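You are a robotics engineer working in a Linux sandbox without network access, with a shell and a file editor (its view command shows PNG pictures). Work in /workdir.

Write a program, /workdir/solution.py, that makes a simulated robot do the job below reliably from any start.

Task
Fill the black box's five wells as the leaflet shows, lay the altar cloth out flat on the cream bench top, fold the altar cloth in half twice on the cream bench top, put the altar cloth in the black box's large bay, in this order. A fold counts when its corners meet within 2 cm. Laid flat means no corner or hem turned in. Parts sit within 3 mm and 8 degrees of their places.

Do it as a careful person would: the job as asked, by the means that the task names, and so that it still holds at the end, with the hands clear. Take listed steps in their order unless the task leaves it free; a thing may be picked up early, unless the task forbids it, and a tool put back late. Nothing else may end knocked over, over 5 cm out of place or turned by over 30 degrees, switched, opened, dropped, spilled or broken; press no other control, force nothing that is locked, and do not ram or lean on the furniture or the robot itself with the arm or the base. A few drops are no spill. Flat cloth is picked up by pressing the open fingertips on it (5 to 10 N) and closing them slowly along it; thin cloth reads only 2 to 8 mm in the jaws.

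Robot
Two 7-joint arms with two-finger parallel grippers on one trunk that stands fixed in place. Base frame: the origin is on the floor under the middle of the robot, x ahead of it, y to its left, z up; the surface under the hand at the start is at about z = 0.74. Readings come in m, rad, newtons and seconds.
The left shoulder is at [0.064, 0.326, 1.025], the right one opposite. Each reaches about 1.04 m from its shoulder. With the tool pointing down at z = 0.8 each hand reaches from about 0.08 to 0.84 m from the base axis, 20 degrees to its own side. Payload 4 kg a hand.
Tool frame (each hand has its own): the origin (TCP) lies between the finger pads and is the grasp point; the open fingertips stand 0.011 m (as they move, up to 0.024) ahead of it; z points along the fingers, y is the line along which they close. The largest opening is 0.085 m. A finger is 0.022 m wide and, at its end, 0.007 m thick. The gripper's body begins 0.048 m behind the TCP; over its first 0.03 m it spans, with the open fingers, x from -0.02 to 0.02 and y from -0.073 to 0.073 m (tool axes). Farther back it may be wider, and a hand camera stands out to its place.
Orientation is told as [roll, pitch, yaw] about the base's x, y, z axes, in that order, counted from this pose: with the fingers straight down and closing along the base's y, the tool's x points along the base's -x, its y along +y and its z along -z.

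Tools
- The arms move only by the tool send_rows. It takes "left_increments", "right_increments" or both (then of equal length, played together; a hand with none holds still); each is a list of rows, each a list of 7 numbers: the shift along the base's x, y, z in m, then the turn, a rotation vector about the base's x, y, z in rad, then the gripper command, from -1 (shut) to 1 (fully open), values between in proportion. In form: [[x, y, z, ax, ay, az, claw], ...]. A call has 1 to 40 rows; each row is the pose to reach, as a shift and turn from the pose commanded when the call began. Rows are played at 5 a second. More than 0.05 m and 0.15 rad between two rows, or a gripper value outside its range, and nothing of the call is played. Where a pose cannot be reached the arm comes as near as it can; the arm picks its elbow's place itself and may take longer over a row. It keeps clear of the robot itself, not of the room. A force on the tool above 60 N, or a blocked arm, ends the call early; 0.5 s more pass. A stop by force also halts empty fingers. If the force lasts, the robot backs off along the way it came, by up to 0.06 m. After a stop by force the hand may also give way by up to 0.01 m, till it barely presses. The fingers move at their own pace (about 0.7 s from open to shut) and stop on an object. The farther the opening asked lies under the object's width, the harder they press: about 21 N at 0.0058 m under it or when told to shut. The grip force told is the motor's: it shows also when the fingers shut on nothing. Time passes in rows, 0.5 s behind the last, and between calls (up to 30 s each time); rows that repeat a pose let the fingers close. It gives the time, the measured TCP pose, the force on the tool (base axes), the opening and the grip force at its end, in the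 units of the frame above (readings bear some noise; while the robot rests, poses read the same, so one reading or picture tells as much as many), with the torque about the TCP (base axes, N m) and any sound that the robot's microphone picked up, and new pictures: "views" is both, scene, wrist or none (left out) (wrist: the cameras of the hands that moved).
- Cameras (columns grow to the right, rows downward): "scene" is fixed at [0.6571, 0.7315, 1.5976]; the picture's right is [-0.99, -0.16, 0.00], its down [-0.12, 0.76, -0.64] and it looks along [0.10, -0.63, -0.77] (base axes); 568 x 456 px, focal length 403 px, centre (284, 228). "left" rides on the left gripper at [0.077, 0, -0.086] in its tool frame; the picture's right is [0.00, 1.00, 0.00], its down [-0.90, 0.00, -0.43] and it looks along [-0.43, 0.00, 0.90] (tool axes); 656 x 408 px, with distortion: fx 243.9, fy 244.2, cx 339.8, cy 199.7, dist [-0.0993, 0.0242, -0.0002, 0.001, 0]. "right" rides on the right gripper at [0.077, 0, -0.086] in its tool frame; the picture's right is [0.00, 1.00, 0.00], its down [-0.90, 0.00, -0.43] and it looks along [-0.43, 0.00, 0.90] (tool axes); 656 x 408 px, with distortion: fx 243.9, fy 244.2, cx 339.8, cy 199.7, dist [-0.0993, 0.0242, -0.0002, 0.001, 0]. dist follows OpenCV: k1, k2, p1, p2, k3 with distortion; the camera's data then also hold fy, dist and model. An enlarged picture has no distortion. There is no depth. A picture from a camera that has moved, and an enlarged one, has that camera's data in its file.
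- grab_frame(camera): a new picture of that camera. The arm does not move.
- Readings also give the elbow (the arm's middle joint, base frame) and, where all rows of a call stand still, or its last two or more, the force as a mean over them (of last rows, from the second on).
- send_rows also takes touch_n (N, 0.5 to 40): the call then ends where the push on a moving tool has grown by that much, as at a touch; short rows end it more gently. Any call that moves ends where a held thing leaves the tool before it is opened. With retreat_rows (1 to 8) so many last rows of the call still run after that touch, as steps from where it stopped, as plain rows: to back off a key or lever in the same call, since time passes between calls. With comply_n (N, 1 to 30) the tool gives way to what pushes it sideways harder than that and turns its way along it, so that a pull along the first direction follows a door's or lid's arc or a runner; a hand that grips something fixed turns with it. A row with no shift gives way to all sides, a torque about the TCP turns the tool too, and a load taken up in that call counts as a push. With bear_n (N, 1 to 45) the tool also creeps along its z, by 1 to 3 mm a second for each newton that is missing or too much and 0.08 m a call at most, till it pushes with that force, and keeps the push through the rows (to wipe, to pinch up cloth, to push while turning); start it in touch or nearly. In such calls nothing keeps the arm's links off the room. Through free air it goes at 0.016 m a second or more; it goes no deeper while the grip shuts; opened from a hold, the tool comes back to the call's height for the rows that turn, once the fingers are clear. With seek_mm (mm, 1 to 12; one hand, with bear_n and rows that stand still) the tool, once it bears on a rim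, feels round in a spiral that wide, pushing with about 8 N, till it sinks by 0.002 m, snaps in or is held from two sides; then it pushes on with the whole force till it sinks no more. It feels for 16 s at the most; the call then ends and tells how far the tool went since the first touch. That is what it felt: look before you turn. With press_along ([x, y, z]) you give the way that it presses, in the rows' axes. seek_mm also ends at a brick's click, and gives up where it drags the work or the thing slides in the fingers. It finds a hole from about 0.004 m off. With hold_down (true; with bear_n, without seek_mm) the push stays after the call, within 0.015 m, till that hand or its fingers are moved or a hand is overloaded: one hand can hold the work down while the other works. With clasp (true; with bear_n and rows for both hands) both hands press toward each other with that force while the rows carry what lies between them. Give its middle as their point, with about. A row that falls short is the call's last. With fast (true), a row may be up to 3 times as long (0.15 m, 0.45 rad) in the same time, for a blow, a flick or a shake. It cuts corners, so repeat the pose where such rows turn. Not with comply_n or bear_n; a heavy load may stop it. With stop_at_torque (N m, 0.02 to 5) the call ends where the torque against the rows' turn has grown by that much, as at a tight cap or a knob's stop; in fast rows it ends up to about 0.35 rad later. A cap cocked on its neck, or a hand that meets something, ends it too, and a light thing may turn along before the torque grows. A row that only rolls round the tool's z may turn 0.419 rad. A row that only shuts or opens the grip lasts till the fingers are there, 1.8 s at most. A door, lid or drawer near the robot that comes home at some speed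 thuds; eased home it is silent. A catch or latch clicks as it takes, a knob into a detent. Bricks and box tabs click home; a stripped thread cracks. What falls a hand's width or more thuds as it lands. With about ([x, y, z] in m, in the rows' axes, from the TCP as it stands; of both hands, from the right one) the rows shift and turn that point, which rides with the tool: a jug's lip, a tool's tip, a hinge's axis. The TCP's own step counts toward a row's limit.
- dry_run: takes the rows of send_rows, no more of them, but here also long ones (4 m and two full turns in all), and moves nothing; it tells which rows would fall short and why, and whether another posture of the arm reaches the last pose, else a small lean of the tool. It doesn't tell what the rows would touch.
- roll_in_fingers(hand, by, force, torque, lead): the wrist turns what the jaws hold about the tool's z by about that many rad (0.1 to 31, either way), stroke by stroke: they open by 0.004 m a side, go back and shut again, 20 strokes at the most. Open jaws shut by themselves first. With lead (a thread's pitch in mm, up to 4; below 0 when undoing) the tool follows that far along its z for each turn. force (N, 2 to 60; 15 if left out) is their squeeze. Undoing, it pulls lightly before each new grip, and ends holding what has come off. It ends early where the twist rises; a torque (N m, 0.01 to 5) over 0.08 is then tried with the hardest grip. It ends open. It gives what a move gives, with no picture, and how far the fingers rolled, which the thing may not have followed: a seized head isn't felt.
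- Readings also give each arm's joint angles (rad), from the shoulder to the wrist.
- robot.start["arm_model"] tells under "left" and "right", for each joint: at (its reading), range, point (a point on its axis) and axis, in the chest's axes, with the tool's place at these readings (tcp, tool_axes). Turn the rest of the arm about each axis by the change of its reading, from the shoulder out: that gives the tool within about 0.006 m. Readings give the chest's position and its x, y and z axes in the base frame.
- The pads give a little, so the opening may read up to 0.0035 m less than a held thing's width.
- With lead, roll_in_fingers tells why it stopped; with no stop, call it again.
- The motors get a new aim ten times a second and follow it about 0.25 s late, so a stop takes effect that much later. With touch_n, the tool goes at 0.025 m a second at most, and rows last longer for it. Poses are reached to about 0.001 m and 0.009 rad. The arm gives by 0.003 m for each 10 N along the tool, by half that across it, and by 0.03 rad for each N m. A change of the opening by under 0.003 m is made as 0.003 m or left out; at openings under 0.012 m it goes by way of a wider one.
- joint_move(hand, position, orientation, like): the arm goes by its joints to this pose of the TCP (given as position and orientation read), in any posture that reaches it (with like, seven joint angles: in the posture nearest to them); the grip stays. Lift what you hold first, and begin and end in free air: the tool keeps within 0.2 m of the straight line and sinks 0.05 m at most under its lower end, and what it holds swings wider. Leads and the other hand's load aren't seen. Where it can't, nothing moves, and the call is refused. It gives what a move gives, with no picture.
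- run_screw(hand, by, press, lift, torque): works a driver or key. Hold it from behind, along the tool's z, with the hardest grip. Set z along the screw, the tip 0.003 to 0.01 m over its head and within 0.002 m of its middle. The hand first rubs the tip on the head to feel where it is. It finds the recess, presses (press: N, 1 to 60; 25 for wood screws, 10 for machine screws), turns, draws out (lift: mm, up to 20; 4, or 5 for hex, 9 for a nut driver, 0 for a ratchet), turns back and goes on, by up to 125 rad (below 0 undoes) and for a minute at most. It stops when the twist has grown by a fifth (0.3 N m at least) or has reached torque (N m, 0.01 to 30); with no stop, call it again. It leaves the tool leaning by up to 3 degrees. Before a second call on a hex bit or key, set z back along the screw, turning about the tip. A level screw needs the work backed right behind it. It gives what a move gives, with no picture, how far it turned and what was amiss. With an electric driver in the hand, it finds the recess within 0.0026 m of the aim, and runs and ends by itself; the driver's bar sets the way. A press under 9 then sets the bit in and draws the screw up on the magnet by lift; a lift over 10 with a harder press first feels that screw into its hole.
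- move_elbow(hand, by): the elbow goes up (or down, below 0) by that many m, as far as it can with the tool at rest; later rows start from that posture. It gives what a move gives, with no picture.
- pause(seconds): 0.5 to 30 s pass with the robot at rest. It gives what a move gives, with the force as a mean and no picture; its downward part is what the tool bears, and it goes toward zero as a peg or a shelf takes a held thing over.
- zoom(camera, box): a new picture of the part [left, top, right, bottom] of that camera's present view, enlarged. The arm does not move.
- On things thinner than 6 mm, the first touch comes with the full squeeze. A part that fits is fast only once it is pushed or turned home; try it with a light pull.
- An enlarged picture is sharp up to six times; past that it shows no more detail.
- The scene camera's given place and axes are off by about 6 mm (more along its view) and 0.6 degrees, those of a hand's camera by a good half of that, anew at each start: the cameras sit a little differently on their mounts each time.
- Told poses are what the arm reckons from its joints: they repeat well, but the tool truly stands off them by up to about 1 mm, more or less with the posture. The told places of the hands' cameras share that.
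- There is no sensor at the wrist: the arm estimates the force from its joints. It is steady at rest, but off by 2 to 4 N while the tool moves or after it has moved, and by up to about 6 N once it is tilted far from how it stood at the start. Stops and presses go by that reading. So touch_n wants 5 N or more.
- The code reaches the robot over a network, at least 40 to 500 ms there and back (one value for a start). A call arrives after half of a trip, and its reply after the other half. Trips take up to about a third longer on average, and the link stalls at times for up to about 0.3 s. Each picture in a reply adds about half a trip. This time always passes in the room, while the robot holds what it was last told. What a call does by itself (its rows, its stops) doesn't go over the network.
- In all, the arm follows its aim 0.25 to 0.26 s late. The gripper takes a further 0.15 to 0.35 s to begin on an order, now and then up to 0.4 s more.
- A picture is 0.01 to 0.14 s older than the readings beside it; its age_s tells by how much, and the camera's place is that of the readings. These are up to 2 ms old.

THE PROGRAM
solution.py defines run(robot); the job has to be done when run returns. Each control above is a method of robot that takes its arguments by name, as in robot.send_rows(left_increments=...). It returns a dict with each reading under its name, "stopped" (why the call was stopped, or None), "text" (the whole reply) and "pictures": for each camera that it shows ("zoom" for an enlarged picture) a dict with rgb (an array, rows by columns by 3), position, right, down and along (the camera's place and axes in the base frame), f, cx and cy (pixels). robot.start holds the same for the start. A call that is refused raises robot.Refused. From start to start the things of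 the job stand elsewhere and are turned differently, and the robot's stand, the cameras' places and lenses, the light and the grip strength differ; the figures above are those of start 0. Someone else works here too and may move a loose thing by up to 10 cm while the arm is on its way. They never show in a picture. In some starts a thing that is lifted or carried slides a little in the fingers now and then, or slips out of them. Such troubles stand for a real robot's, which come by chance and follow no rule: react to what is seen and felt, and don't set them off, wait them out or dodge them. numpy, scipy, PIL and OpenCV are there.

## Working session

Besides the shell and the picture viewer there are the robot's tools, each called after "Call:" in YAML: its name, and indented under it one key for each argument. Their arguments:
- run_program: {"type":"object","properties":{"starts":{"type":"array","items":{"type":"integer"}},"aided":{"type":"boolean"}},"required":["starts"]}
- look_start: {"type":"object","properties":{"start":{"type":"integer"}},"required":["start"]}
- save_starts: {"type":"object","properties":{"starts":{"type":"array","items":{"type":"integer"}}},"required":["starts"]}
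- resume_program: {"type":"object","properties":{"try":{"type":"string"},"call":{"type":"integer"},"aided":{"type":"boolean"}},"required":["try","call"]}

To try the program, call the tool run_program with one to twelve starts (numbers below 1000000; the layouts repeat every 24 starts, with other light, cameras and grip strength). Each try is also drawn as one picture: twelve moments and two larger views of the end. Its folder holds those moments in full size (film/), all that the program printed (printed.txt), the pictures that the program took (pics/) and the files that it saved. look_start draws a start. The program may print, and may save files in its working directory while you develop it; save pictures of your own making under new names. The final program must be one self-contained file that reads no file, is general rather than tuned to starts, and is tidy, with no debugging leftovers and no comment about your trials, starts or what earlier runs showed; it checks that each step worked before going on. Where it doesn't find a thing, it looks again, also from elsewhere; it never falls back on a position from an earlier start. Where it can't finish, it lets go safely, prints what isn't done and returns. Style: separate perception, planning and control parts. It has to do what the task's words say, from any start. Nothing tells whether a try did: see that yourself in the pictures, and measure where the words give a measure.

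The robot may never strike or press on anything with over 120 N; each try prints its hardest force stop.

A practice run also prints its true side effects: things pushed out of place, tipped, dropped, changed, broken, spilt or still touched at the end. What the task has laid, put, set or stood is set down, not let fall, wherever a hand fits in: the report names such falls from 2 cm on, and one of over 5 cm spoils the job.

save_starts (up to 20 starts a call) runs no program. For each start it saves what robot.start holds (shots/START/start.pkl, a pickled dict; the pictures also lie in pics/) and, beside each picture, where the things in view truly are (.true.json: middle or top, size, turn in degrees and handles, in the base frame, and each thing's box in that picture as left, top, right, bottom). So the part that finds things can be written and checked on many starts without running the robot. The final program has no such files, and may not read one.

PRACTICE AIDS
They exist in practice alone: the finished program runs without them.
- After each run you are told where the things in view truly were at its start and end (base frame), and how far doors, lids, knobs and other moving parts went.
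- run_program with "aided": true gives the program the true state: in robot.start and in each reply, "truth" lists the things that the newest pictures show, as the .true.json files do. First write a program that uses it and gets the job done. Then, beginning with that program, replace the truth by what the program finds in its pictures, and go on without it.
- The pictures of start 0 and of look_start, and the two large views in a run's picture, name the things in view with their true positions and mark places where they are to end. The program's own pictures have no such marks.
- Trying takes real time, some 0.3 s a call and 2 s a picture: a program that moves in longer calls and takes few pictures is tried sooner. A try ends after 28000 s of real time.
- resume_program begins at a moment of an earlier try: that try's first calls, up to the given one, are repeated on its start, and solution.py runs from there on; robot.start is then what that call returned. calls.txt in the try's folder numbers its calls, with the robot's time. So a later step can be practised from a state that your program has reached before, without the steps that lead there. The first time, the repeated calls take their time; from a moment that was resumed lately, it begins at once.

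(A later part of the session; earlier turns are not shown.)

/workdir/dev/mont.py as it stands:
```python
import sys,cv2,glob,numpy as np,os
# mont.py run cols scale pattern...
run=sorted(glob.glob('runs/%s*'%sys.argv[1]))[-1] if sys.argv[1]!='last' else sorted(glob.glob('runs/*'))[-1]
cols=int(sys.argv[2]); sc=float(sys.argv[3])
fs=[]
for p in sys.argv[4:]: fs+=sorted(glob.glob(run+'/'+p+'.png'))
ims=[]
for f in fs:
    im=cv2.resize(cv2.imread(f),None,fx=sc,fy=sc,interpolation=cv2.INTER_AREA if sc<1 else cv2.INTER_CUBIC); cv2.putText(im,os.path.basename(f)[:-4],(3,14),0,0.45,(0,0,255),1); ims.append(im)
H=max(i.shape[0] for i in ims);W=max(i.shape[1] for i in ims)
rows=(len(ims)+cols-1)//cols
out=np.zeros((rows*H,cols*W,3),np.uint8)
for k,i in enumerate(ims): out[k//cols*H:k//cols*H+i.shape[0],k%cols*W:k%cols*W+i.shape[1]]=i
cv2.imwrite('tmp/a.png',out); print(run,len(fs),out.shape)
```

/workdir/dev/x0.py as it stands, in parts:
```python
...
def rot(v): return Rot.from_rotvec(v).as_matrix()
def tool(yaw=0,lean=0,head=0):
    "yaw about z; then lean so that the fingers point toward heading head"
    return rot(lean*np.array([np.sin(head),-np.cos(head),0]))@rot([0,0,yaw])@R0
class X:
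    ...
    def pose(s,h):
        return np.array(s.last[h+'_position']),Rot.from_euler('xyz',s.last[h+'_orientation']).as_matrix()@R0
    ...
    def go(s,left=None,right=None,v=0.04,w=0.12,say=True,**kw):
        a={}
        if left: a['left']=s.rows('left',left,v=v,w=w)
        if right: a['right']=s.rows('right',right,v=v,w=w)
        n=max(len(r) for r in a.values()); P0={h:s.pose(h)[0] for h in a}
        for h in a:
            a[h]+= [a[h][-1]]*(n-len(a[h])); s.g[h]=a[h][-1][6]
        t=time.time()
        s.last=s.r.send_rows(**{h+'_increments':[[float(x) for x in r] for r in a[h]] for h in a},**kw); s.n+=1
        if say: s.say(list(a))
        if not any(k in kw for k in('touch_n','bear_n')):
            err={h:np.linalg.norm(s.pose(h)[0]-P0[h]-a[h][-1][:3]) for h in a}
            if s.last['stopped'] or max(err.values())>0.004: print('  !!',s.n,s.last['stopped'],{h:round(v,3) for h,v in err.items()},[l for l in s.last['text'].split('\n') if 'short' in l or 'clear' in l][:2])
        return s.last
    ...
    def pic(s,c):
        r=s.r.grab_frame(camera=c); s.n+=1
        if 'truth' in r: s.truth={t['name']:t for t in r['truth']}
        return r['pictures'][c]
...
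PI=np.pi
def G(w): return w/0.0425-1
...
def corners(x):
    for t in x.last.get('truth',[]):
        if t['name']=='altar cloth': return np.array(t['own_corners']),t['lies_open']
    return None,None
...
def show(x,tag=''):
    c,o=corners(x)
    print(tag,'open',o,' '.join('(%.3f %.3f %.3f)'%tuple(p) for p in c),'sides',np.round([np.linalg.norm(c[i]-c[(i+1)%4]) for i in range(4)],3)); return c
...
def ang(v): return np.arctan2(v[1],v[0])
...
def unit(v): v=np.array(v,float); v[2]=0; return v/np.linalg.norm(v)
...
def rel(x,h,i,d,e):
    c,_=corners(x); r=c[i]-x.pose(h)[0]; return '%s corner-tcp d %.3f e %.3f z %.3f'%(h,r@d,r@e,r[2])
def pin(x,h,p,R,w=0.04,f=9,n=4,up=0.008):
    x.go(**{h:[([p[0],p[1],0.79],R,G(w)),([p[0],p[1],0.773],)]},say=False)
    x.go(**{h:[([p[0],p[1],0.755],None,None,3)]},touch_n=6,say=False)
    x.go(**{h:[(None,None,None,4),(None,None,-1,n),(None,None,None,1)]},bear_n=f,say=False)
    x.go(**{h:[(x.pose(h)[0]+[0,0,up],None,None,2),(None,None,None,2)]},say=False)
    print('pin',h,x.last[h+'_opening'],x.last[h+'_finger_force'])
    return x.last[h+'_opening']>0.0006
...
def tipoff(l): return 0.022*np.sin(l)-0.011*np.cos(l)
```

Call:
resume_program:
  try: "021_start9"
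  call: 83
  aided: true

```text
start 9: the program ran to its end; ended at 213 s after 7 calls; force stops 0; side effects: none; picture: runs/022_start9/film.png
truly, at the start (base frame, m): altar kit box middle [0.701, -0.363, 0.757], turned -89.0 degrees; votive candle middle [0.539, -0.362, 0.769], turned -97.0 degrees; moon oil bottle middle [0.569, -0.167, 0.779], turned -83.0 degrees; rose salt jar middle [0.67, -0.577, 0.771], turned -113.0 degrees; jade point middle [0.536, -0.31, 0.776], turned -61.0 degrees; incense tube middle [0.542, -0.476, 0.772], turned -73.0 degrees; altar cloth middle [0.677, 0.299, 0.761], its own corners [[0.578, 0.373, 0.742], [0.596, 0.225, 0.741], [0.648, 0.178, 0.741], [0.799, 0.33, 0.741]], 33% lying open; cream bench top top [0.85, 0.0, 0.74], turned 180.0 degrees; black box's large bay top [0.701, -0.337, 0.744], turned -179.0 degrees
truly, at the end (base frame, m): altar kit box middle [0.701, -0.363, 0.757], turned -89.0 degrees; votive candle middle [0.539, -0.362, 0.769], turned -97.0 degrees; moon oil bottle middle [0.569, -0.167, 0.779], turned -83.0 degrees; rose salt jar middle [0.67, -0.577, 0.771], turned -113.0 degrees; jade point middle [0.536, -0.31, 0.776], turned -61.0 degrees; incense tube middle [0.542, -0.476, 0.772], turned -73.0 degrees; altar cloth middle [0.544, 0.158, 0.74], its own corners [[0.57, 0.33, 0.749], [0.568, 0.312, 0.755], [0.651, 0.018, 0.741], [0.654, 0.031, 0.742]], 49% lying open; cream bench top top [0.85, 0.0, 0.74], turned 180.0 degrees; black box's large bay top [0.701, -0.337, 0.744], turned -179.0 degrees
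start open 0.15 (0.624 0.338 0.807) (0.632 0.325 0.788) (0.690 0.018 0.781) (0.706 0.034 0.780) sides [0.024 0.313 0.023 0.316]
#0 t=202.3 stop: None | l p[0.6408, 0.2919, 0.9451] o[0.002, 0.349, 1.745] F[-0.1, -0.3, 0.1] op0.0020 ff36 | r p[0.6838, 0.0563, 0.9451] o[0.007, 0.347, -1.391] F[-1.1, 0.4, -0.1] op0.0024 ff16
#1 t=203.4 stop: None | l p[0.6611, 0.2956, 0.9445] o[0.002, 0.347, 1.745] F[1.1, -0.3, -0.5] op0.0020 ff36 | r p[0.6889, 0.0563, 0.9444] o[0.009, 0.347, -1.391] F[0.7, -0.1, -0.6] op0.0024 ff16
  !! 1 None {'left': np.float64(0.059), 'right': np.float64(0.075)} ['right hand out of reach, approached as far as the arm can: row 1 (row 1: joint 4 at its end (1 is at the shoulder); short by 0.015 m and 0.0 rad)']
time_s: 203.4
left_position: [0.6611, 0.2956, 0.9445]
left_orientation: [0.002, 0.347, 1.745]
left_contact_force: [1.1, -0.3, -0.5]
left_moment: [-0.02, 0.17, -0.15]
left_opening: 0.002
left_finger_force: 36.3
left_joint angles: [-0.565, 1.031, -1.194, 1.101, 0.628, 1.333, 1.025]
left_elbow: [0.3572, 0.5299, 1.246]
right_position: [0.6889, 0.0563, 0.9444]
right_orientation: [0.009, 0.347, -1.391]
right_contact_force: [0.7, -0.1, -0.6]
right_moment: [0.05, 0.11, -0.1]
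right_opening: 0.0024
right_finger_force: 15.6
right_joint angles: [0.41, 1.288, -0.885, 0.019, 0.541, 1.735, 1.25]
right_elbow:
#2 t=206.8 stop: None | l p[0.4662, 0.26, 0.7723] o[0.0, 0.347, 1.747] F[1.3, -0.8, -0.5] op0.0015 ff37 | r p[0.5098, 0.0238, 0.7728] o[0.011, 0.345, -1.391] F[-1.7, 0.5, 1.5] op0.0024 ff16
down open 0.46 (0.566 0.331 0.750) (0.568 0.306 0.755) (0.650 0.018 0.741) (0.651 0.030 0.742) sides [0.026 0.3   0.012 0.313]
opened open 0.48 (0.569 0.329 0.748) (0.568 0.311 0.755) (0.651 0.018 0.741) (0.654 0.031 0.742) sides [0.019 0.305 0.013 0.31 ]
released open 0.49 (0.570 0.330 0.749) (0.568 0.312 0.755) (0.651 0.018 0.741) (0.654 0.031 0.742) sides [0.019 0.306 0.013 0.311]
miss [array([-0.005, -0.017]), array([-0.005, -0.012])]
```

```bash
cd /workdir; cat >> dev/x0.py <<'E'
def laypath(m,t,n=14):
    return [m+(t-m)*np.array([1-np.cos(s),1-np.cos(s),np.sin(s)])*0.5+(t-m)*0.5*s/(PI/2) for s in np.linspace(0,PI/2,n)[1:]]
def gaps(c): return 'gaps '+' '.join('%d%d:%.3f'%(i,j,np.linalg.norm(c[i]-c[j])) for i in range(4) for j in range(i+1,4) if np.linalg.norm(c[i]-c[j])<0.1)
E
cat > dev/e16.py <<'E'
def run(robot):
    x=X(robot); x.last=robot.pause(seconds=0.5); c=show(x,'start')
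    d=unit(c[0]+c[3]-c[1]-c[2]); e=np.array([-d[1],d[0],0]); a=ang(d)   # e points left
    RL=tool(a+PI/2,LEAN,a-PI/2); RR=tool(a-PI/2,LEAN,a+PI/2)
    x.go(left=[([0.62,0.32,0.86],RL)],right=[([0.66,0.0,0.86],RR)],say=False)
    for h,R,ij,s in (('left',RL,(0,1),-1),('right',RR,(3,2),1)):
        for _ in range(3):
            c,_o=corners(x); m=c[ij[0]]+unit(c[ij[1]]-c[ij[0]])*0.157
            if pin(x,h,m+s*e*(K-tipoff(LEAN)),R,W): break
            x.go(**{h:[(x.pose(h)[0]+[0,0,0.015],None,G(W))]},say=False)
        c=show(x); print(rel(x,h,ij[0],d,e),rel(x,h,ij[1],d,e))
    pl,pr=x.pose('left')[0],x.pose('right')[0]; span=np.linalg.norm((pl-pr)[:2]); print('span',span)
    m=(pl+pr)/2; m[2]=0.765+0.17
    x.go(left=[(m+e*span/2,RL)],right=[(m-e*span/2,RR)],v=0.02,views='wrist',say=False); c=show(x,'up')
    print(rel(x,'left',0,d,e),rel(x,'left',1,d,e));print(rel(x,'right',3,d,e),rel(x,'right',2,d,e))
    d=np.array([1.,0,0]); e=np.array([0,1.,0]); RL=tool(PI/2,LEAN,-PI/2); RR=tool(-PI/2,LEAN,PI/2)
    m=np.array([0.735,0.06,0.935])
    x.go(left=[(m+e*span/2,RL,None,8)],right=[(m-e*span/2,RR,None,8)],say=False)
    t=m-d*0.18; t[2]=ZE
    P=laypath(m,t)
    x.go(left=[(p+e*span/2,None,None,1) for p in P],right=[(p-e*span/2,None,None,1) for p in P],views='wrist',say=False); c=show(x,'down')
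    x.go(**{h:[(None,None,G(0.03),1),(None,None,None,2)] for h in('left','right')},say=False); show(x,'opened')
    x.go(**{h:[(x.pose(h)[0]+[0,0,0.06],)] for h in('left','right')},say=False); c=show(x,'released'); print(gaps(c))
    x.go(left=[([0.5,0.35,0.95],None,1)],right=[([0.62,0.0,0.90],tool(PI),G(0.04))],say=False); x.pic('right')
    c,_o=corners(x); e=unit(c[0]+c[1]-c[2]-c[3]); d=np.array([e[1],-e[0],0]); a=ang(d)
    m=c.mean(0)-d*0.075; R=tool(PI+a,LEAN,a)
    pin(x,'right',m-d*tipoff(LEAN),R,W); c=show(x,'pinched'); x.pic('right')
    m=x.pose('right')[0]; m[2]=0.94
    x.go(right=[(m,tool(PI+a))],v=0.02,views='both',say=False); c=show(x,'up'); print(gaps(c))
    t=m-e*0.18; t[2]=ZE
    x.go(right=[(p,None,None,1) for p in laypath(m,t)],views='wrist',say=False); c=show(x,'down')
    x.go(right=[(None,None,G(0.03),1),(None,None,None,2),(t+[0,0,0.12],)],say=False); c=show(x,'released'); print(gaps(c))
    x.go(right=[(t+e*0.08+[0,0,0.12],None,1)],say=False,views='both')
W=0.04;K=0.025;LEAN=0.35;ZE=0.772
E
cat dev/x0.py dev/e16.py > solution.py
```

```text
(no output)
```

Call:
resume_program:
  try: "016_start9"
  call: 72
  aided: true

```text
start 9: the program ran to its end; ended at 239 s after 26 calls; force stops 0; side effects: none; picture: runs/023_start9/film.png
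truly, at the start (base frame, m): altar kit box middle [0.701, -0.363, 0.757], turned -89.0 degrees; votive candle middle [0.539, -0.362, 0.769], turned -97.0 degrees; moon oil bottle middle [0.569, -0.167, 0.779], turned -83.0 degrees; rose salt jar middle [0.67, -0.577, 0.771], turned -113.0 degrees; jade point middle [0.536, -0.31, 0.776], turned -61.0 degrees; incense tube middle [0.542, -0.476, 0.772], turned -73.0 degrees; altar cloth middle [0.677, 0.299, 0.761], its own corners [[0.578, 0.373, 0.742], [0.596, 0.225, 0.741], [0.648, 0.178, 0.741], [0.799, 0.33, 0.741]], 33% lying open; cream bench top top [0.85, 0.0, 0.74], turned 180.0 degrees; black box's large bay top [0.701, -0.337, 0.744], turned -179.0 degrees
truly, at the end (base frame, m): altar kit box middle [0.701, -0.363, 0.757], turned -89.0 degrees; votive candle middle [0.539, -0.362, 0.769], turned -97.0 degrees; moon oil bottle middle [0.569, -0.167, 0.779], turned -83.0 degrees; rose salt jar middle [0.67, -0.577, 0.771], turned -113.0 degrees; jade point middle [0.536, -0.31, 0.776], turned -61.0 degrees; incense tube middle [0.542, -0.476, 0.772], turned -73.0 degrees; altar cloth middle [0.604, -0.029, 0.757], its own corners [[0.694, 0.021, 0.763], [0.534, 0.088, 0.757], [0.593, -0.08, 0.741], [0.623, -0.01, 0.742]], 27% lying open; cream bench top top [0.85, 0.0, 0.74], turned 180.0 degrees; black box's large bay top [0.701, -0.337, 0.744], turned -179.0 degrees; leaflet middle [0.984, -0.05, 0.873], turned -98.0 degrees
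start open 0.98 (0.786 0.351 0.743) (0.493 0.294 0.741) (0.538 -0.012 0.746) (0.843 0.039 0.741) sides [0.298 0.309 0.309 0.317]
  !! 5 None {'left': np.float64(0.008)} []
pin left 0.0028 9.2
 open 0.91 (0.756 0.364 0.742) (0.518 0.308 0.741) (0.537 -0.004 0.747) (0.845 0.059 0.741) sides [0.245 0.313 0.314 0.318]
left corner-tcp d 0.130 e 0.050 z -0.026 left corner-tcp d -0.114 e 0.037 z -0.027
  !! 9 None {'right': np.float64(0.008)} []
pin right 0.0024 11.1
 open 0.87 (0.757 0.362 0.741) (0.513 0.302 0.741) (0.560 -0.008 0.747) (0.829 0.053 0.741) sides [0.251 0.314 0.276 0.317]
right corner-tcp d 0.140 e -0.031 z -0.027 right corner-tcp d -0.136 e -0.043 z -0.021
span 0.23823083343681606
up open 0.13 (0.649 0.337 0.784) (0.646 0.324 0.787) (0.689 0.018 0.769) (0.693 0.024 0.767) sides [0.014 0.31  0.007 0.317]
left corner-tcp d 0.016 e 0.043 z -0.151 left corner-tcp d 0.011 e 0.031 z -0.148
right corner-tcp d 0.005 e -0.034 z -0.166 right corner-tcp d -0.000 e -0.039 z -0.164
down open 0.47 (0.690 0.222 0.745) (0.685 0.216 0.743) (0.691 -0.101 0.741) (0.694 -0.095 0.742) sides [0.008 0.317 0.007 0.317]
opened open 0.48 (0.690 0.222 0.745) (0.685 0.215 0.744) (0.691 -0.101 0.741) (0.694 -0.095 0.743) sides [0.009 0.316 0.007 0.317]
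released open 0.5 (0.690 0.222 0.745) (0.685 0.215 0.744) (0.691 -0.101 0.741) (0.694 -0.095 0.743) sides [0.009 0.316 0.007 0.317]
gaps 01:0.009 23:0.007
  !! 20 None {'right': np.float64(0.008)} []
pin right 0.002 23.3
pinched open 0.44 (0.697 0.197 0.744) (0.683 0.211 0.751) (0.689 -0.096 0.741) (0.695 -0.080 0.742) sides [0.021 0.307 0.017 0.277]
up open 0.22 (0.672 0.024 0.772) (0.610 0.176 0.751) (0.581 -0.048 0.741) (0.633 0.012 0.763) sides [0.165 0.226 0.082 0.042]
gaps 03:0.042 23:0.082
down open 0.25 (0.694 0.014 0.759) (0.543 0.091 0.757) (0.593 -0.080 0.741) (0.624 -0.010 0.742) sides [0.17  0.179 0.077 0.076]
released open 0.27 (0.694 0.021 0.763) (0.534 0.088 0.757) (0.593 -0.080 0.741) (0.623 -0.010 0.742) sides [0.174 0.179 0.076 0.08 ]
gaps 03:0.080 23:0.076
```

```bash
cd /workdir; cat $(ls -d runs/* | tail -1)/printed.txt;  python3 dev/mont.py last 3 0.8 'pics/*'
```

```text
start open 0.98 (0.786 0.351 0.743) (0.493 0.294 0.741) (0.538 -0.012 0.746) (0.843 0.039 0.741) sides [0.298 0.309 0.309 0.317]
  !! 5 None {'left': np.float64(0.008)} []
pin left 0.0028 9.2
 open 0.91 (0.756 0.364 0.742) (0.518 0.308 0.741) (0.537 -0.004 0.747) (0.845 0.059 0.741) sides [0.245 0.313 0.314 0.318]
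left corner-tcp d 0.130 e 0.050 z -0.026 left corner-tcp d -0.114 e 0.037 z -0.027
  !! 9 None {'right': np.float64(0.008)} []
pin right 0.0024 11.1
 open 0.87 (0.757 0.362 0.741) (0.513 0.302 0.741) (0.560 -0.008 0.747) (0.829 0.053 0.741) sides [0.251 0.314 0.276 0.317]
right corner-tcp d 0.140 e -0.031 z -0.027 right corner-tcp d -0.136 e -0.043 z -0.021
span 0.23823083343681606
up open 0.13 (0.649 0.337 0.784) (0.646 0.324 0.787) (0.689 0.018 0.769) (0.693 0.024 0.767) sides [0.014 0.31  0.007 0.317]
left corner-tcp d 0.016 e 0.043 z -0.151 left corner-tcp d 0.011 e 0.031 z -0.148
right corner-tcp d 0.005 e -0.034 z -0.166 right corner-tcp d -0.000 e -0.039 z -0.164
down open 0.47 (0.690 0.222 0.745) (0.685 0.216 0.743) (0.691 -0.101 0.741) (0.694 -0.095 0.742) sides [0.008 0.317 0.007 0.317]
opened open 0.48 (0.690 0.222 0.745) (0.685 0.215 0.744) (0.691 -0.101 0.741) (0.694 -0.095 0.743) sides [0.009 0.316 0.007 0.317]
released open 0.5 (0.690 0.222 0.745) (0.685 0.215 0.744) (0.691 -0.101 0.741) (0.694 -0.095 0.743) sides [0.009 0.316 0.007 0.317]
gaps 01:0.009 23:0.007
  !! 20 None {'right': np.float64(0.008)} []
pin right 0.002 23.3
pinched open 0.44 (0.697 0.197 0.744) (0.683 0.211 0.751) (0.689 -0.096 0.741) (0.695 -0.080 0.742) sides [0.021 0.307 0.017 0.277]
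up open 0.22 (0.672 0.024 0.772) (0.610 0.176 0.751) (0.581 -0.048 0.741) (0.633 0.012 0.763) sides [0.165 0.226 0.082 0.042]
gaps 03:0.042 23:0.082
down open 0.25 (0.694 0.014 0.759) (0.543 0.091 0.757) (0.593 -0.080 0.741) (0.624 -0.010 0.742) sides [0.17  0.179 0.077 0.076]
released open 0.27 (0.694 0.021 0.763) (0.534 0.088 0.757) (0.593 -0.080 0.741) (0.623 -0.010 0.742) sides [0.174 0.179 0.076 0.08 ]
gaps 03:0.080 23:0.076
runs/023_start9 13 (1825, 1575, 3)
```

View /workdir/tmp/a.png

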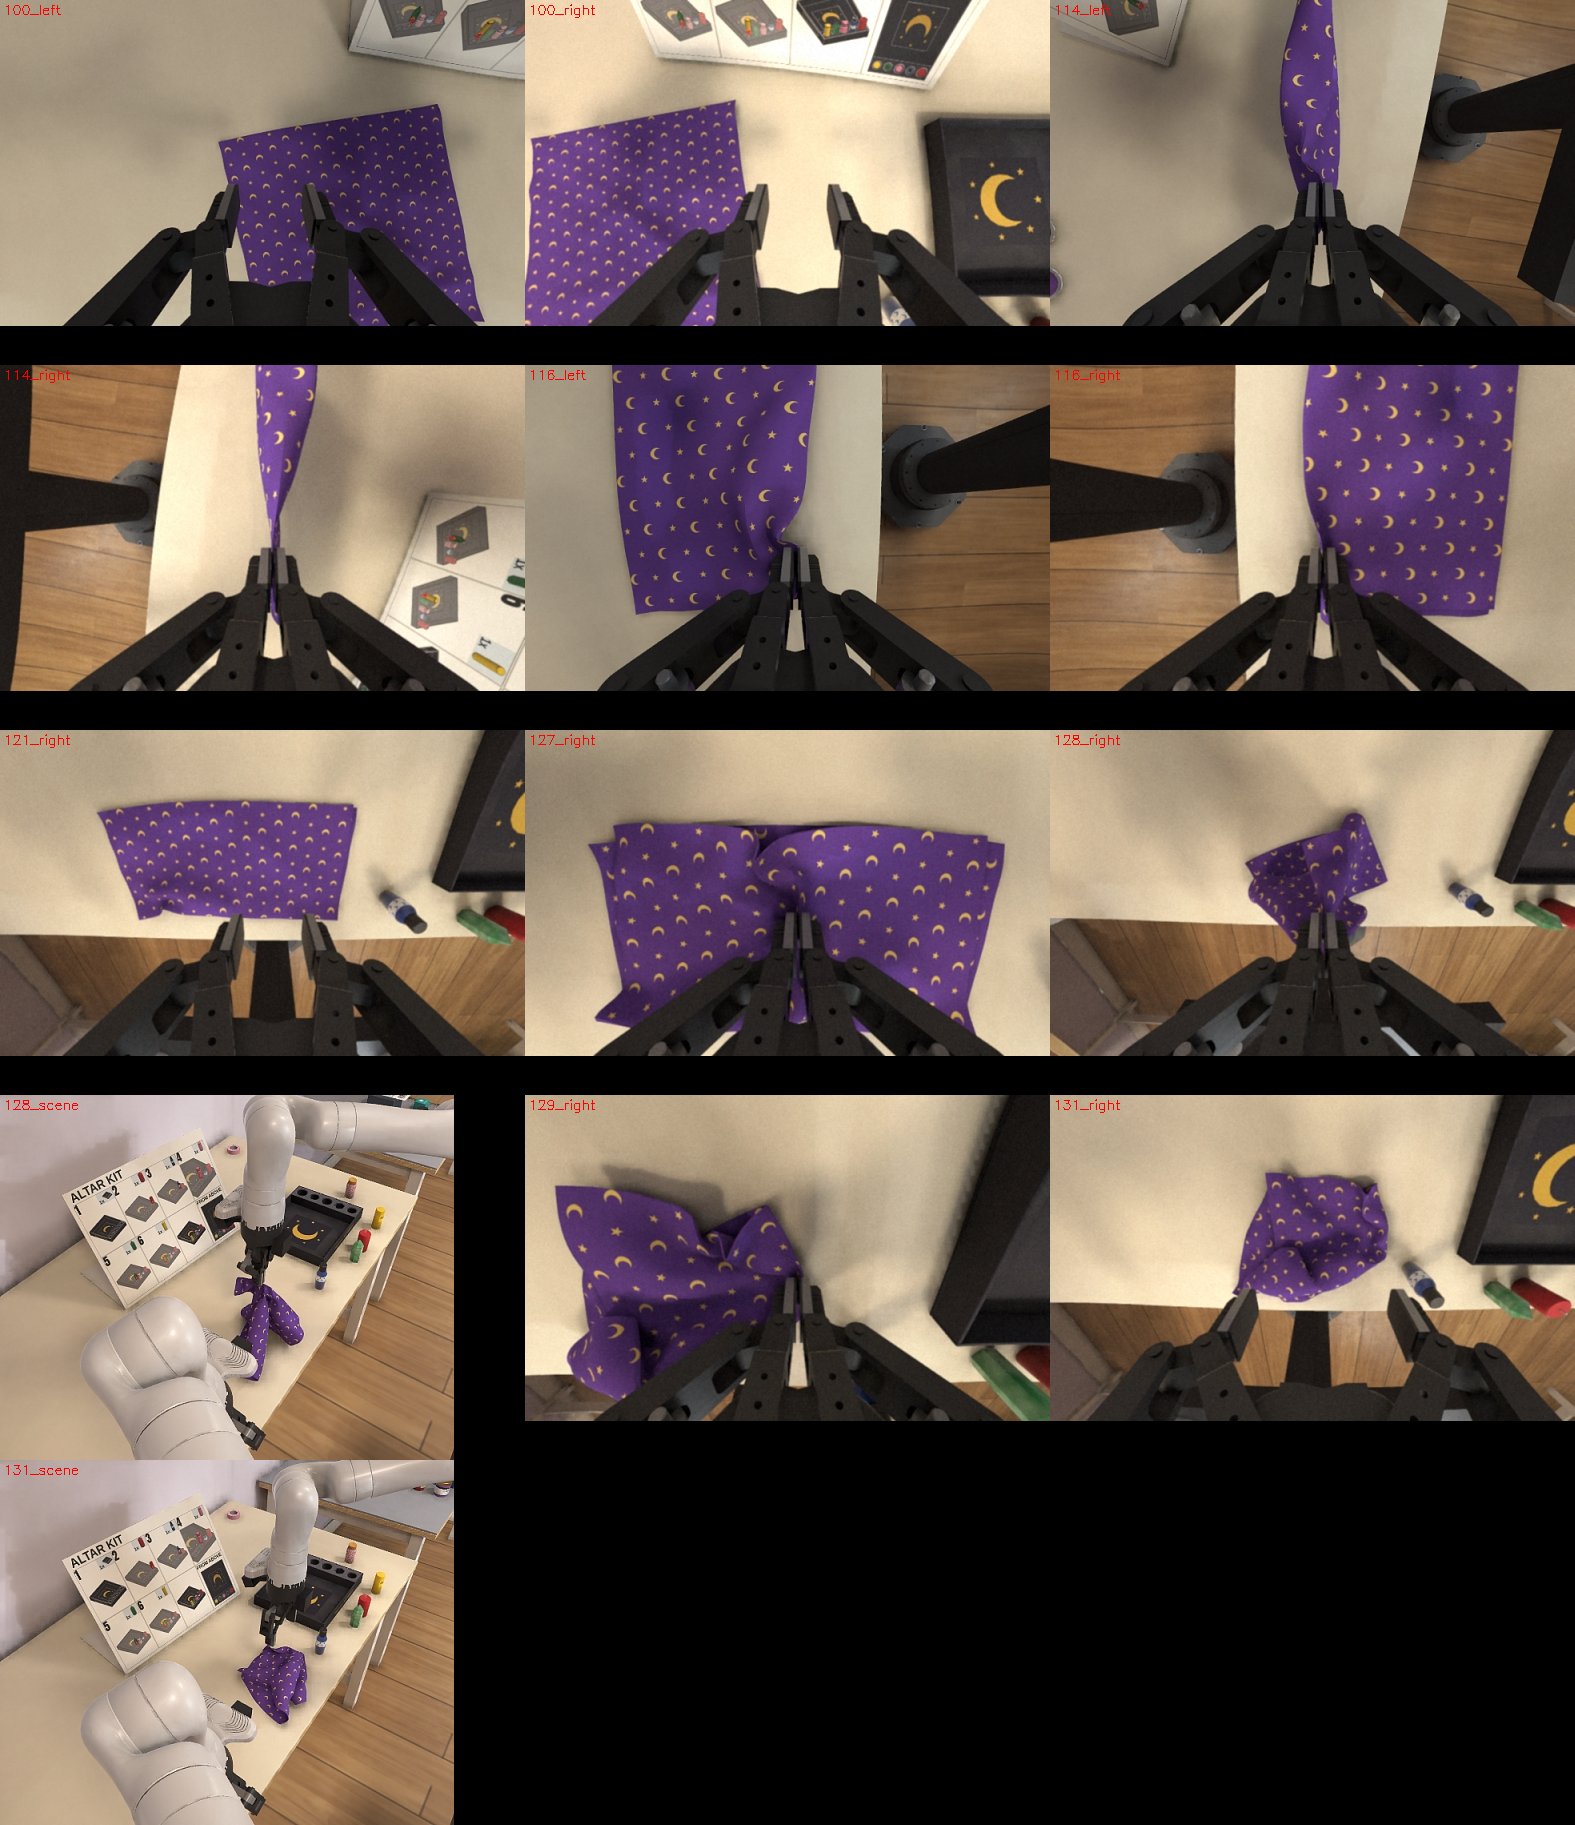

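```bash
cd /workdir; tail -14 runs/023_start9/calls.txt; sed -i "s/max(err.values())>0.004/max(err.values())>0.0095/" dev/x0.py
cat > dev/e17.py <<'E'
def run(robot):
    x=X(robot); x.last=robot.pause(seconds=0.5); c=show(x,'start')
    e=unit(c[0]+c[1]-c[2]-c[3]); d=np.array([e[1],-e[0],0]); a=ang(d)
    N=c.mean(0); C=N-d*0.152
    x.go(right=[([0.66,-0.12,0.92],tool(PI),G(0.05))],say=False)
    R=tool(PI+a,0.6,a)
    x.go(left=[([0.5,0.2,0.88],R)],say=False)
    pin(x,'left',C+d*(0.014-tipoff(0.6)),R,0.045); c=show(x,'pinched'); x.pic('left'); x.pic('right')
    p=x.pose('left')[0]
    for h,dx,l in((0.05,0.01,0.4),(0.10,0.035,0.2)):
        x.go(left=[(p+d*dx+[0,0,h],tool(PI+a,l,a))],v=0.015,say=False); c=show(x,'up%.2f'%h); print(gaps(c),x.last['left_opening']); x.pic('left'); x.pic('right')
E
cat dev/x0.py dev/e17.py > solution.py
```

```text
85 212.1 s send_rows
86 214.3 s send_rows
87 216.1 s send_rows
88 219.6 s send_rows
89 219.8 s grab_frame
90 221.8 s send_rows
91 223.2 s send_rows
92 226.9 s send_rows
93 228.4 s send_rows
94 228.6 s grab_frame
95 231.2 s send_rows
96 234.8 s send_rows
97 237.2 s send_rows
98 238.5 s send_rows
```

Call:
resume_program:
  try: "023_start9"
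  call: 89
  aided: true

```text
start 9: the program ran to its end; ended at 241 s after 15 calls; force stops 0; side effects: ak cloth is still touched; picture: runs/024_start9/film.png
truly, at the start (base frame, m): altar kit box middle [0.701, -0.363, 0.757], turned -89.0 degrees; votive candle middle [0.539, -0.362, 0.769], turned -97.0 degrees; moon oil bottle middle [0.569, -0.167, 0.779], turned -83.0 degrees; rose salt jar middle [0.67, -0.577, 0.771], turned -113.0 degrees; jade point middle [0.536, -0.31, 0.776], turned -61.0 degrees; incense tube middle [0.542, -0.476, 0.772], turned -73.0 degrees; altar cloth middle [0.677, 0.299, 0.761], its own corners [[0.578, 0.373, 0.742], [0.596, 0.225, 0.741], [0.648, 0.178, 0.741], [0.799, 0.33, 0.741]], 33% lying open; cream bench top top [0.85, 0.0, 0.74], turned 180.0 degrees; black box's large bay top [0.701, -0.337, 0.744], turned -179.0 degrees
truly, at the end (base frame, m): altar kit box middle [0.701, -0.363, 0.757], turned -89.0 degrees; votive candle middle [0.539, -0.362, 0.769], turned -97.0 degrees; moon oil bottle middle [0.569, -0.167, 0.779], turned -83.0 degrees; jade point middle [0.536, -0.31, 0.776], turned -61.0 degrees; incense tube middle [0.542, -0.476, 0.772], turned -73.0 degrees; altar cloth middle [0.609, 0.057, 0.77], its own corners [[0.649, 0.184, 0.746], [0.653, 0.179, 0.745], [0.637, -0.07, 0.741], [0.642, -0.066, 0.742]], 33% lying open; cream bench top top [0.85, 0.0, 0.74], turned 180.0 degrees; black box's large bay top [0.701, -0.337, 0.744], turned -179.0 degrees; leaflet middle [0.984, -0.05, 0.873], turned -98.0 degrees
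start open 0.5 (0.690 0.222 0.745) (0.685 0.215 0.744) (0.691 -0.101 0.741) (0.694 -0.095 0.743) sides [0.009 0.316 0.007 0.317]
pin left 0.0032 36.7
pinched open 0.48 (0.676 0.217 0.746) (0.677 0.212 0.744) (0.674 -0.097 0.741) (0.678 -0.093 0.742) sides [0.005 0.309 0.006 0.31 ]
up0.05 open 0.45 (0.665 0.208 0.746) (0.667 0.203 0.745) (0.662 -0.093 0.741) (0.667 -0.089 0.742) sides [0.005 0.296 0.006 0.297]
gaps 01:0.005 23:0.006 0.0032
up0.10 open 0.33 (0.649 0.184 0.746) (0.653 0.179 0.745) (0.637 -0.070 0.741) (0.642 -0.066 0.742) sides [0.006 0.25  0.006 0.25 ]
gaps 01:0.006 23:0.006 0.0032
```

```bash
cd /workdir; python3 dev/mont.py last 2 1 'pics/*'
```

```text
runs/024_start9 7 (1632, 1312, 3)
```

View /workdir/tmp/a.png

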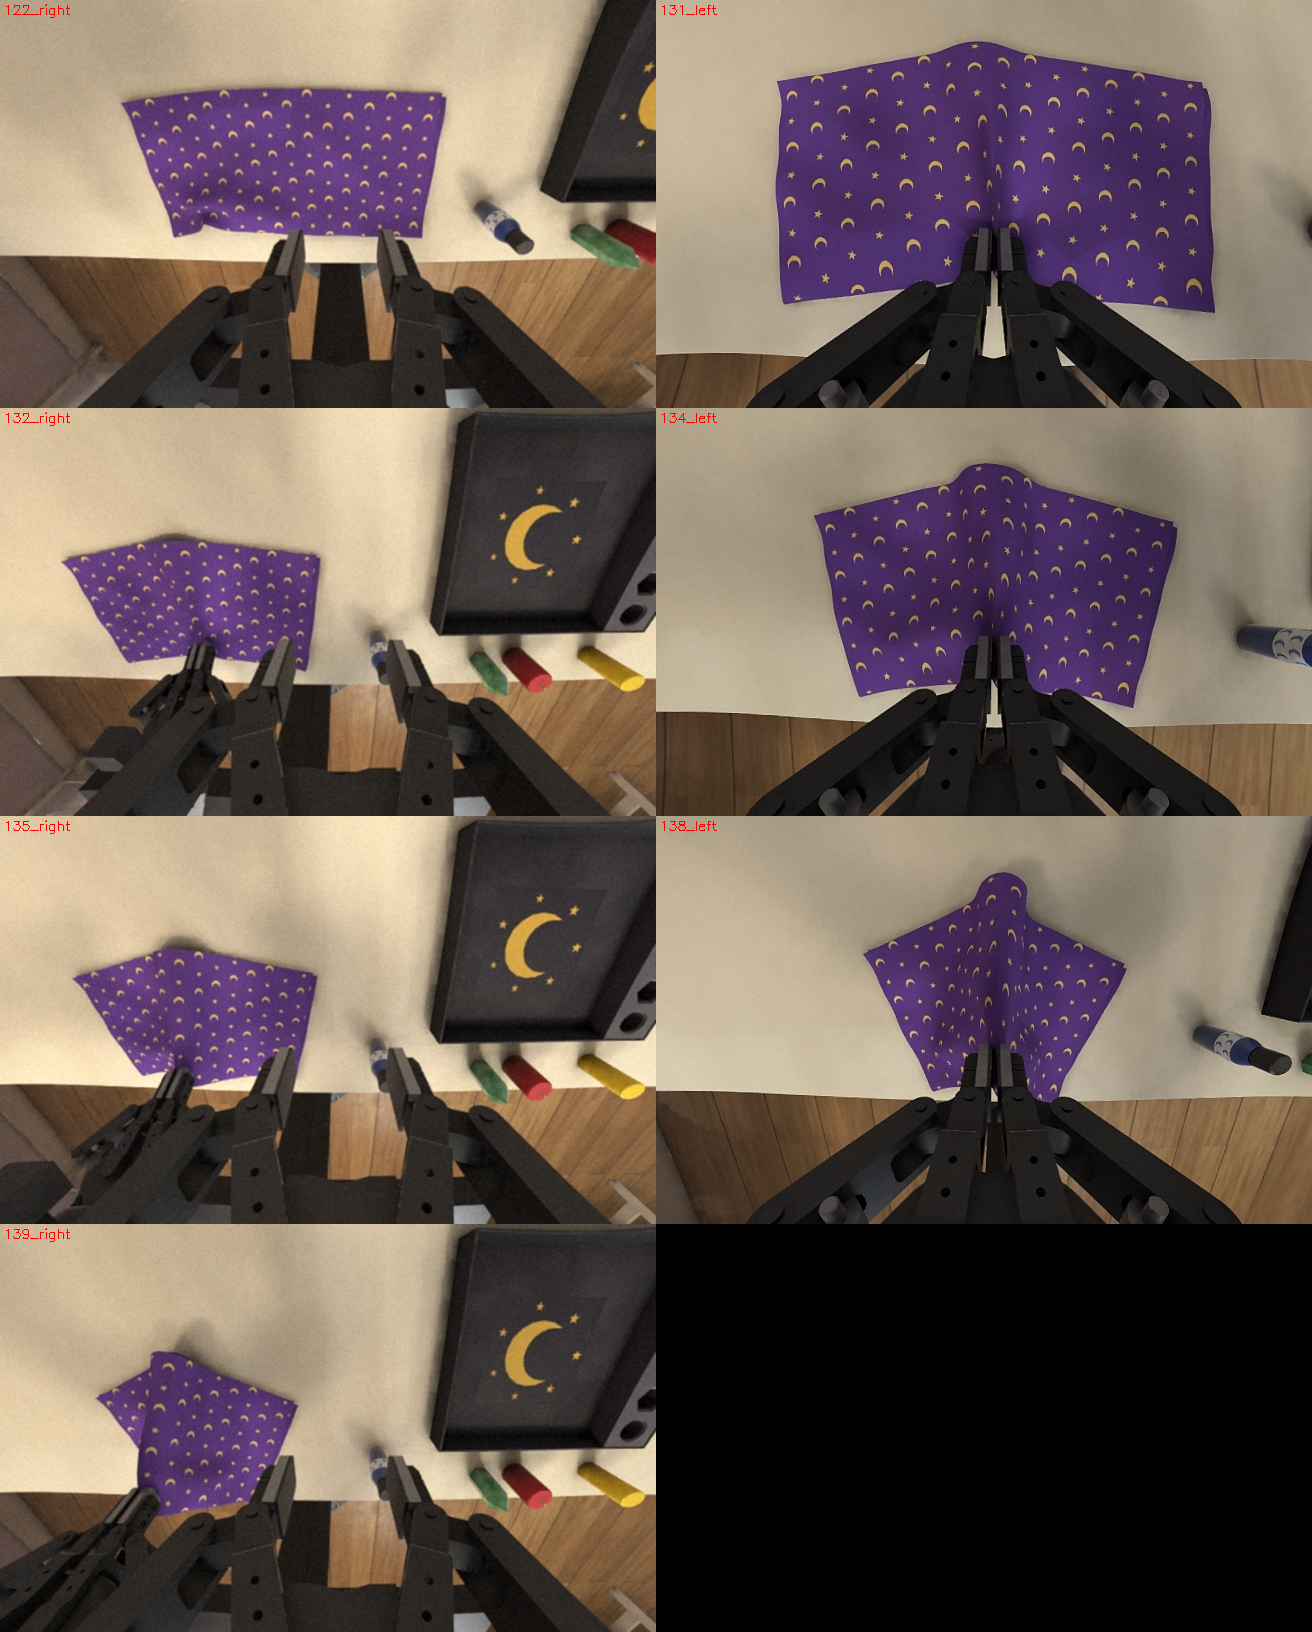

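```bash
cd /workdir; tail -9 runs/024_start9/calls.txt
cat > dev/e18.py <<'E'
def run(robot):
    x=X(robot); x.last=robot.pause(seconds=0.5); c=show(x,'start')
    p,R=x.pose('left'); d=np.array([1.,0,0]); e=np.array([0,1.,0]); a=0
    x.go(right=[([0.62,-0.2,0.90],tool(PI+0.6,0.7,1.3),1)],say=False)
    for h,l in((0.15,0.1),(0.21,0.0)):
        x.go(left=[([0.60,p[1],0.77+h],tool(PI+a,l,a))],v=0.015,say=False); c=show(x,'up%.2f'%h); print(gaps(c),x.last['left_opening']); x.pic('left'); x.pic('right')
    m=x.pose('left')[0]; t=m+e*0.2; t[2]=0.775
    P=laypath(m,t,16); R=x.pose('left')[1]
    x.go(left=[(q,rot(d*(-0.7*(i+1)/len(P)))@rot([0,0,0.75*(i+1)/len(P)*0])@R,None,1) for i,q in enumerate(P)],say=False); c=show(x,'down'); print(gaps(c)); x.pic('left'); x.pic('right')
    x.go(left=[(None,None,G(0.03),1),(None,None,None,2),(t+[0,0.03,0.12],)],say=False); c=show(x,'released'); print(gaps(c))
    x.go(left=[(t+[0.03,-0.06,0.12],tool(PI),1)],say=False,views='wrist')
E
cat dev/x0.py dev/e18.py > solution.py
```

```text
96 236.1 s send_rows
97 236.3 s grab_frame
98 236.6 s grab_frame
99 238.2 s send_rows
100 238.4 s grab_frame
101 238.7 s grab_frame
102 240.4 s send_rows
103 240.6 s grab_frame
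104 240.9 s grab_frame
```

Call:
resume_program:
  try: "024_start9"
  call: 104
  aided: true

```text
start 9: the program ran to its end; ended at 258 s after 13 calls; force stops 0; side effects: none; picture: runs/025_start9/film.png
truly, at the start (base frame, m): altar kit box middle [0.701, -0.363, 0.757], turned -89.0 degrees; votive candle middle [0.539, -0.362, 0.769], turned -97.0 degrees; moon oil bottle middle [0.569, -0.167, 0.779], turned -83.0 degrees; rose salt jar middle [0.67, -0.577, 0.771], turned -113.0 degrees; jade point middle [0.536, -0.31, 0.776], turned -61.0 degrees; incense tube middle [0.542, -0.476, 0.772], turned -73.0 degrees; altar cloth middle [0.677, 0.299, 0.761], its own corners [[0.578, 0.373, 0.742], [0.596, 0.225, 0.741], [0.648, 0.178, 0.741], [0.799, 0.33, 0.741]], 33% lying open; cream bench top top [0.85, 0.0, 0.74], turned 180.0 degrees; black box's large bay top [0.701, -0.337, 0.744], turned -179.0 degrees
truly, at the end (base frame, m): altar kit box middle [0.701, -0.363, 0.757], turned -89.0 degrees; votive candle middle [0.539, -0.362, 0.769], turned -97.0 degrees; moon oil bottle middle [0.569, -0.167, 0.779], turned -83.0 degrees; jade point middle [0.536, -0.31, 0.776], turned -61.0 degrees; altar cloth middle [0.595, 0.163, 0.751], its own corners [[0.607, 0.08, 0.741], [0.59, 0.091, 0.741], [0.584, 0.054, 0.741], [0.611, 0.055, 0.741]], 26% lying open; cream bench top top [0.85, 0.0, 0.74], turned 180.0 degrees; black box's large bay top [0.701, -0.337, 0.744], turned -179.0 degrees; leaflet middle [0.984, -0.05, 0.873], turned -98.0 degrees
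start open 0.33 (0.649 0.184 0.746) (0.653 0.179 0.745) (0.637 -0.070 0.741) (0.642 -0.066 0.742) sides [0.006 0.25  0.006 0.25 ]
up0.15 open 0.16 (0.631 0.119 0.746) (0.636 0.115 0.744) (0.619 -0.013 0.741) (0.625 -0.012 0.741) sides [0.007 0.129 0.006 0.131]
gaps 01:0.007 23:0.006 0.0032
up0.21 open 0.11 (0.612 0.068 0.760) (0.598 0.068 0.759) (0.593 0.054 0.755) (0.608 0.045 0.760) sides [0.014 0.015 0.018 0.023]
gaps 01:0.014 02:0.024 03:0.023 12:0.015 13:0.025 23:0.018 0.0032
down open 0.25 (0.607 0.080 0.741) (0.590 0.091 0.741) (0.584 0.055 0.741) (0.611 0.056 0.741) sides [0.02  0.036 0.027 0.024]
gaps 01:0.020 02:0.034 03:0.024 12:0.036 13:0.041 23:0.027
released open 0.26 (0.607 0.080 0.741) (0.590 0.091 0.741) (0.584 0.054 0.741) (0.611 0.055 0.741) sides [0.02  0.037 0.027 0.025]
gaps 01:0.020 02:0.035 03:0.025 12:0.037 13:0.042 23:0.027
```

```bash
cd /workdir; python3 dev/mont.py last 2 1 'pics/*'
```

```text
runs/025_start9 8 (1632, 1312, 3)
```

View /workdir/tmp/a.png

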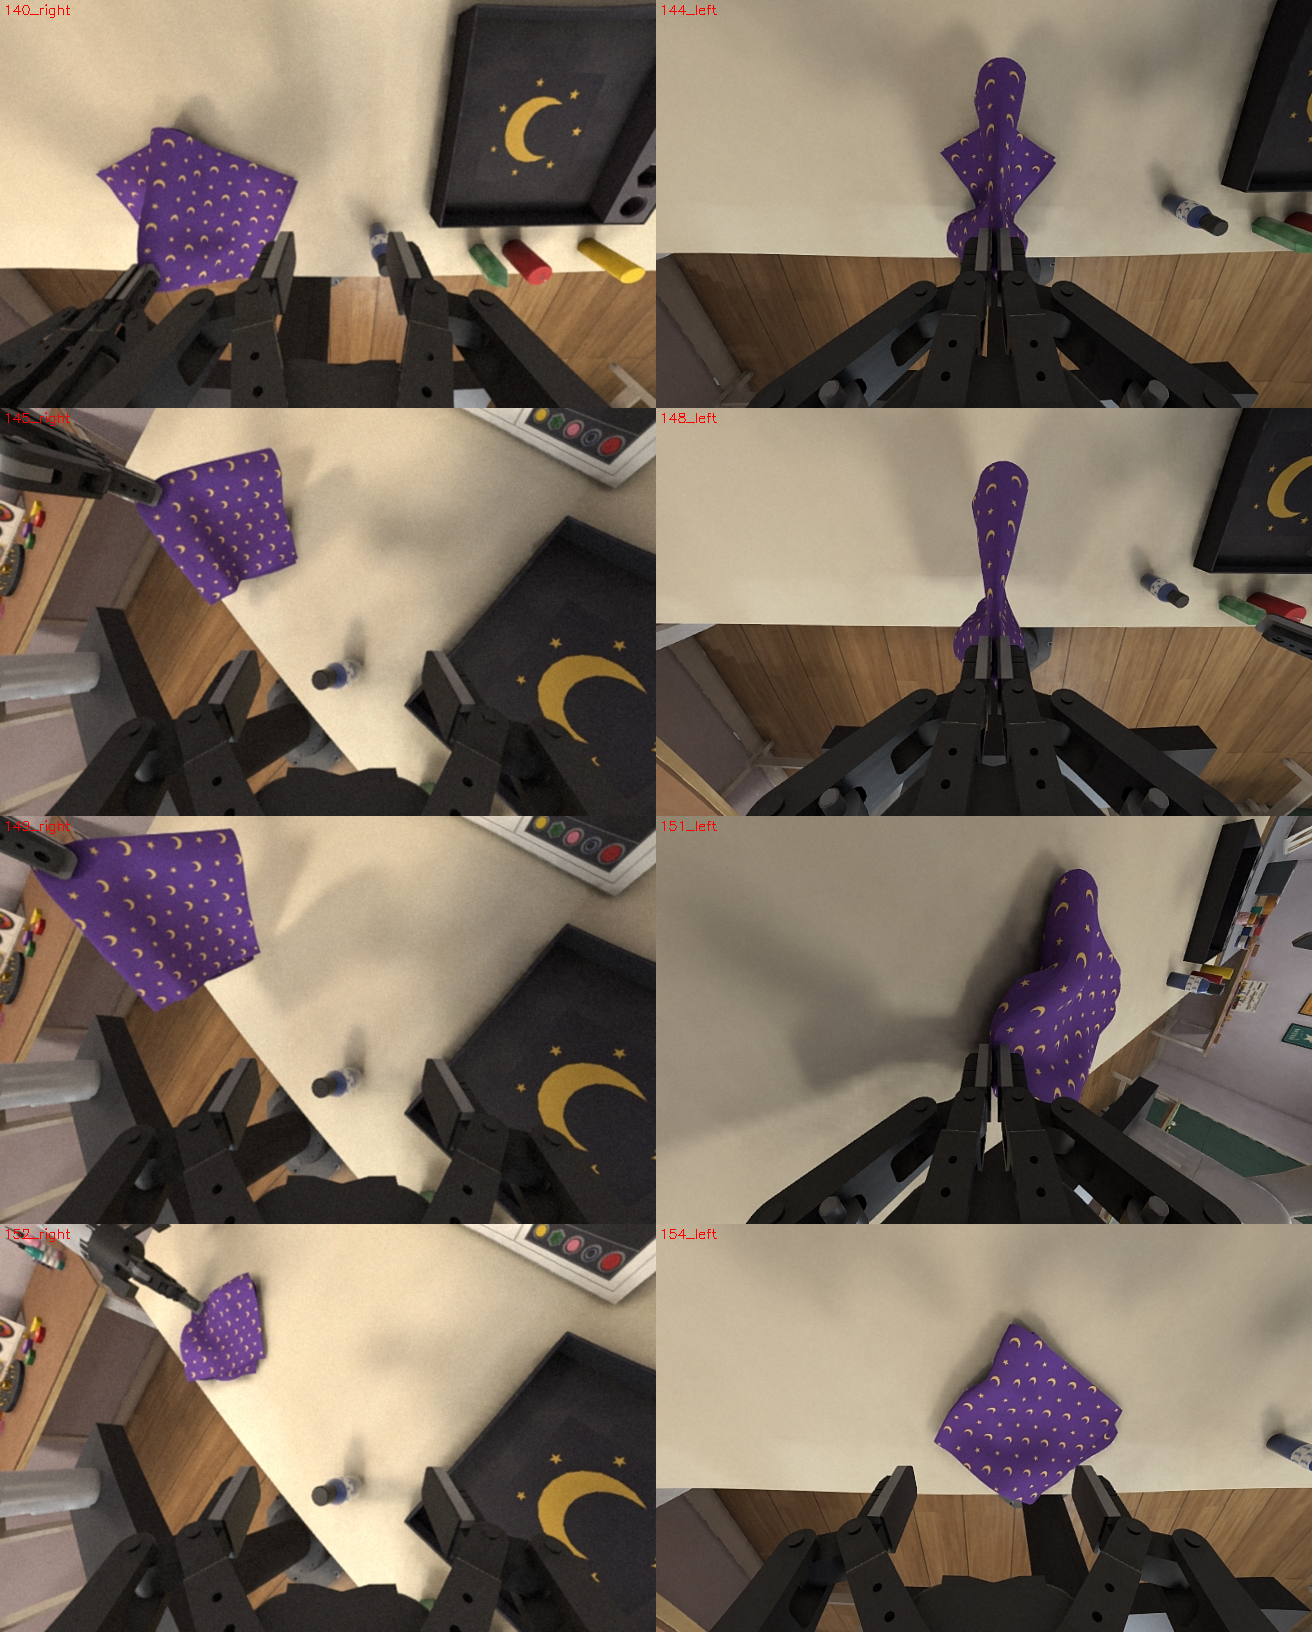

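```bash
cd /workdir
cat > dev/e19.py <<'E'
def run(robot):
    x=X(robot); x.last=robot.pause(seconds=0.5); c=show(x,'start')
    p,R=x.pose('left'); d=np.array([1.,0,0]); e=np.array([0,1.,0]); a=0
    x.go(right=[([0.62,-0.2,0.90],tool(PI+0.6,0.7,1.3),1)],say=False)
    R=tool(PI,L,0)
    x.go(left=[([0.58,p[1],0.77+H],R)],v=0.015,say=False); c=show(x,'up'); print(gaps(c),x.last['left_opening']); x.pic('right')
    m=x.pose('left')[0]; t=m+e*D; t[2]=0.775
    for f in(0.25,0.5,0.75,1):
        q=m+(t-m)*f; q[2]=m[2]+(t[2]-m[2])*f**PW
        x.go(left=[(q,rot(d*(-RO*min(1,2*f)))@R)],v=0.02,say=False); c=show(x,'f%.2f'%f); print(gaps(c))
        if f in(0.5,1): x.pic('right')
    x.go(left=[(None,None,G(0.03),1),(None,None,None,2),(t+[0,0.03,0.12],)],say=False); c=show(x,'released'); print(gaps(c))
    x.go(left=[(t+[0.06,-0.06,0.09],tool(PI),1)],say=False,views='wrist')
L=0.65;H=0.19;D=0.30;PW=1.2;RO=0.6
E
cat dev/x0.py dev/e19.py > solution.py
```

```text
(no output)
```

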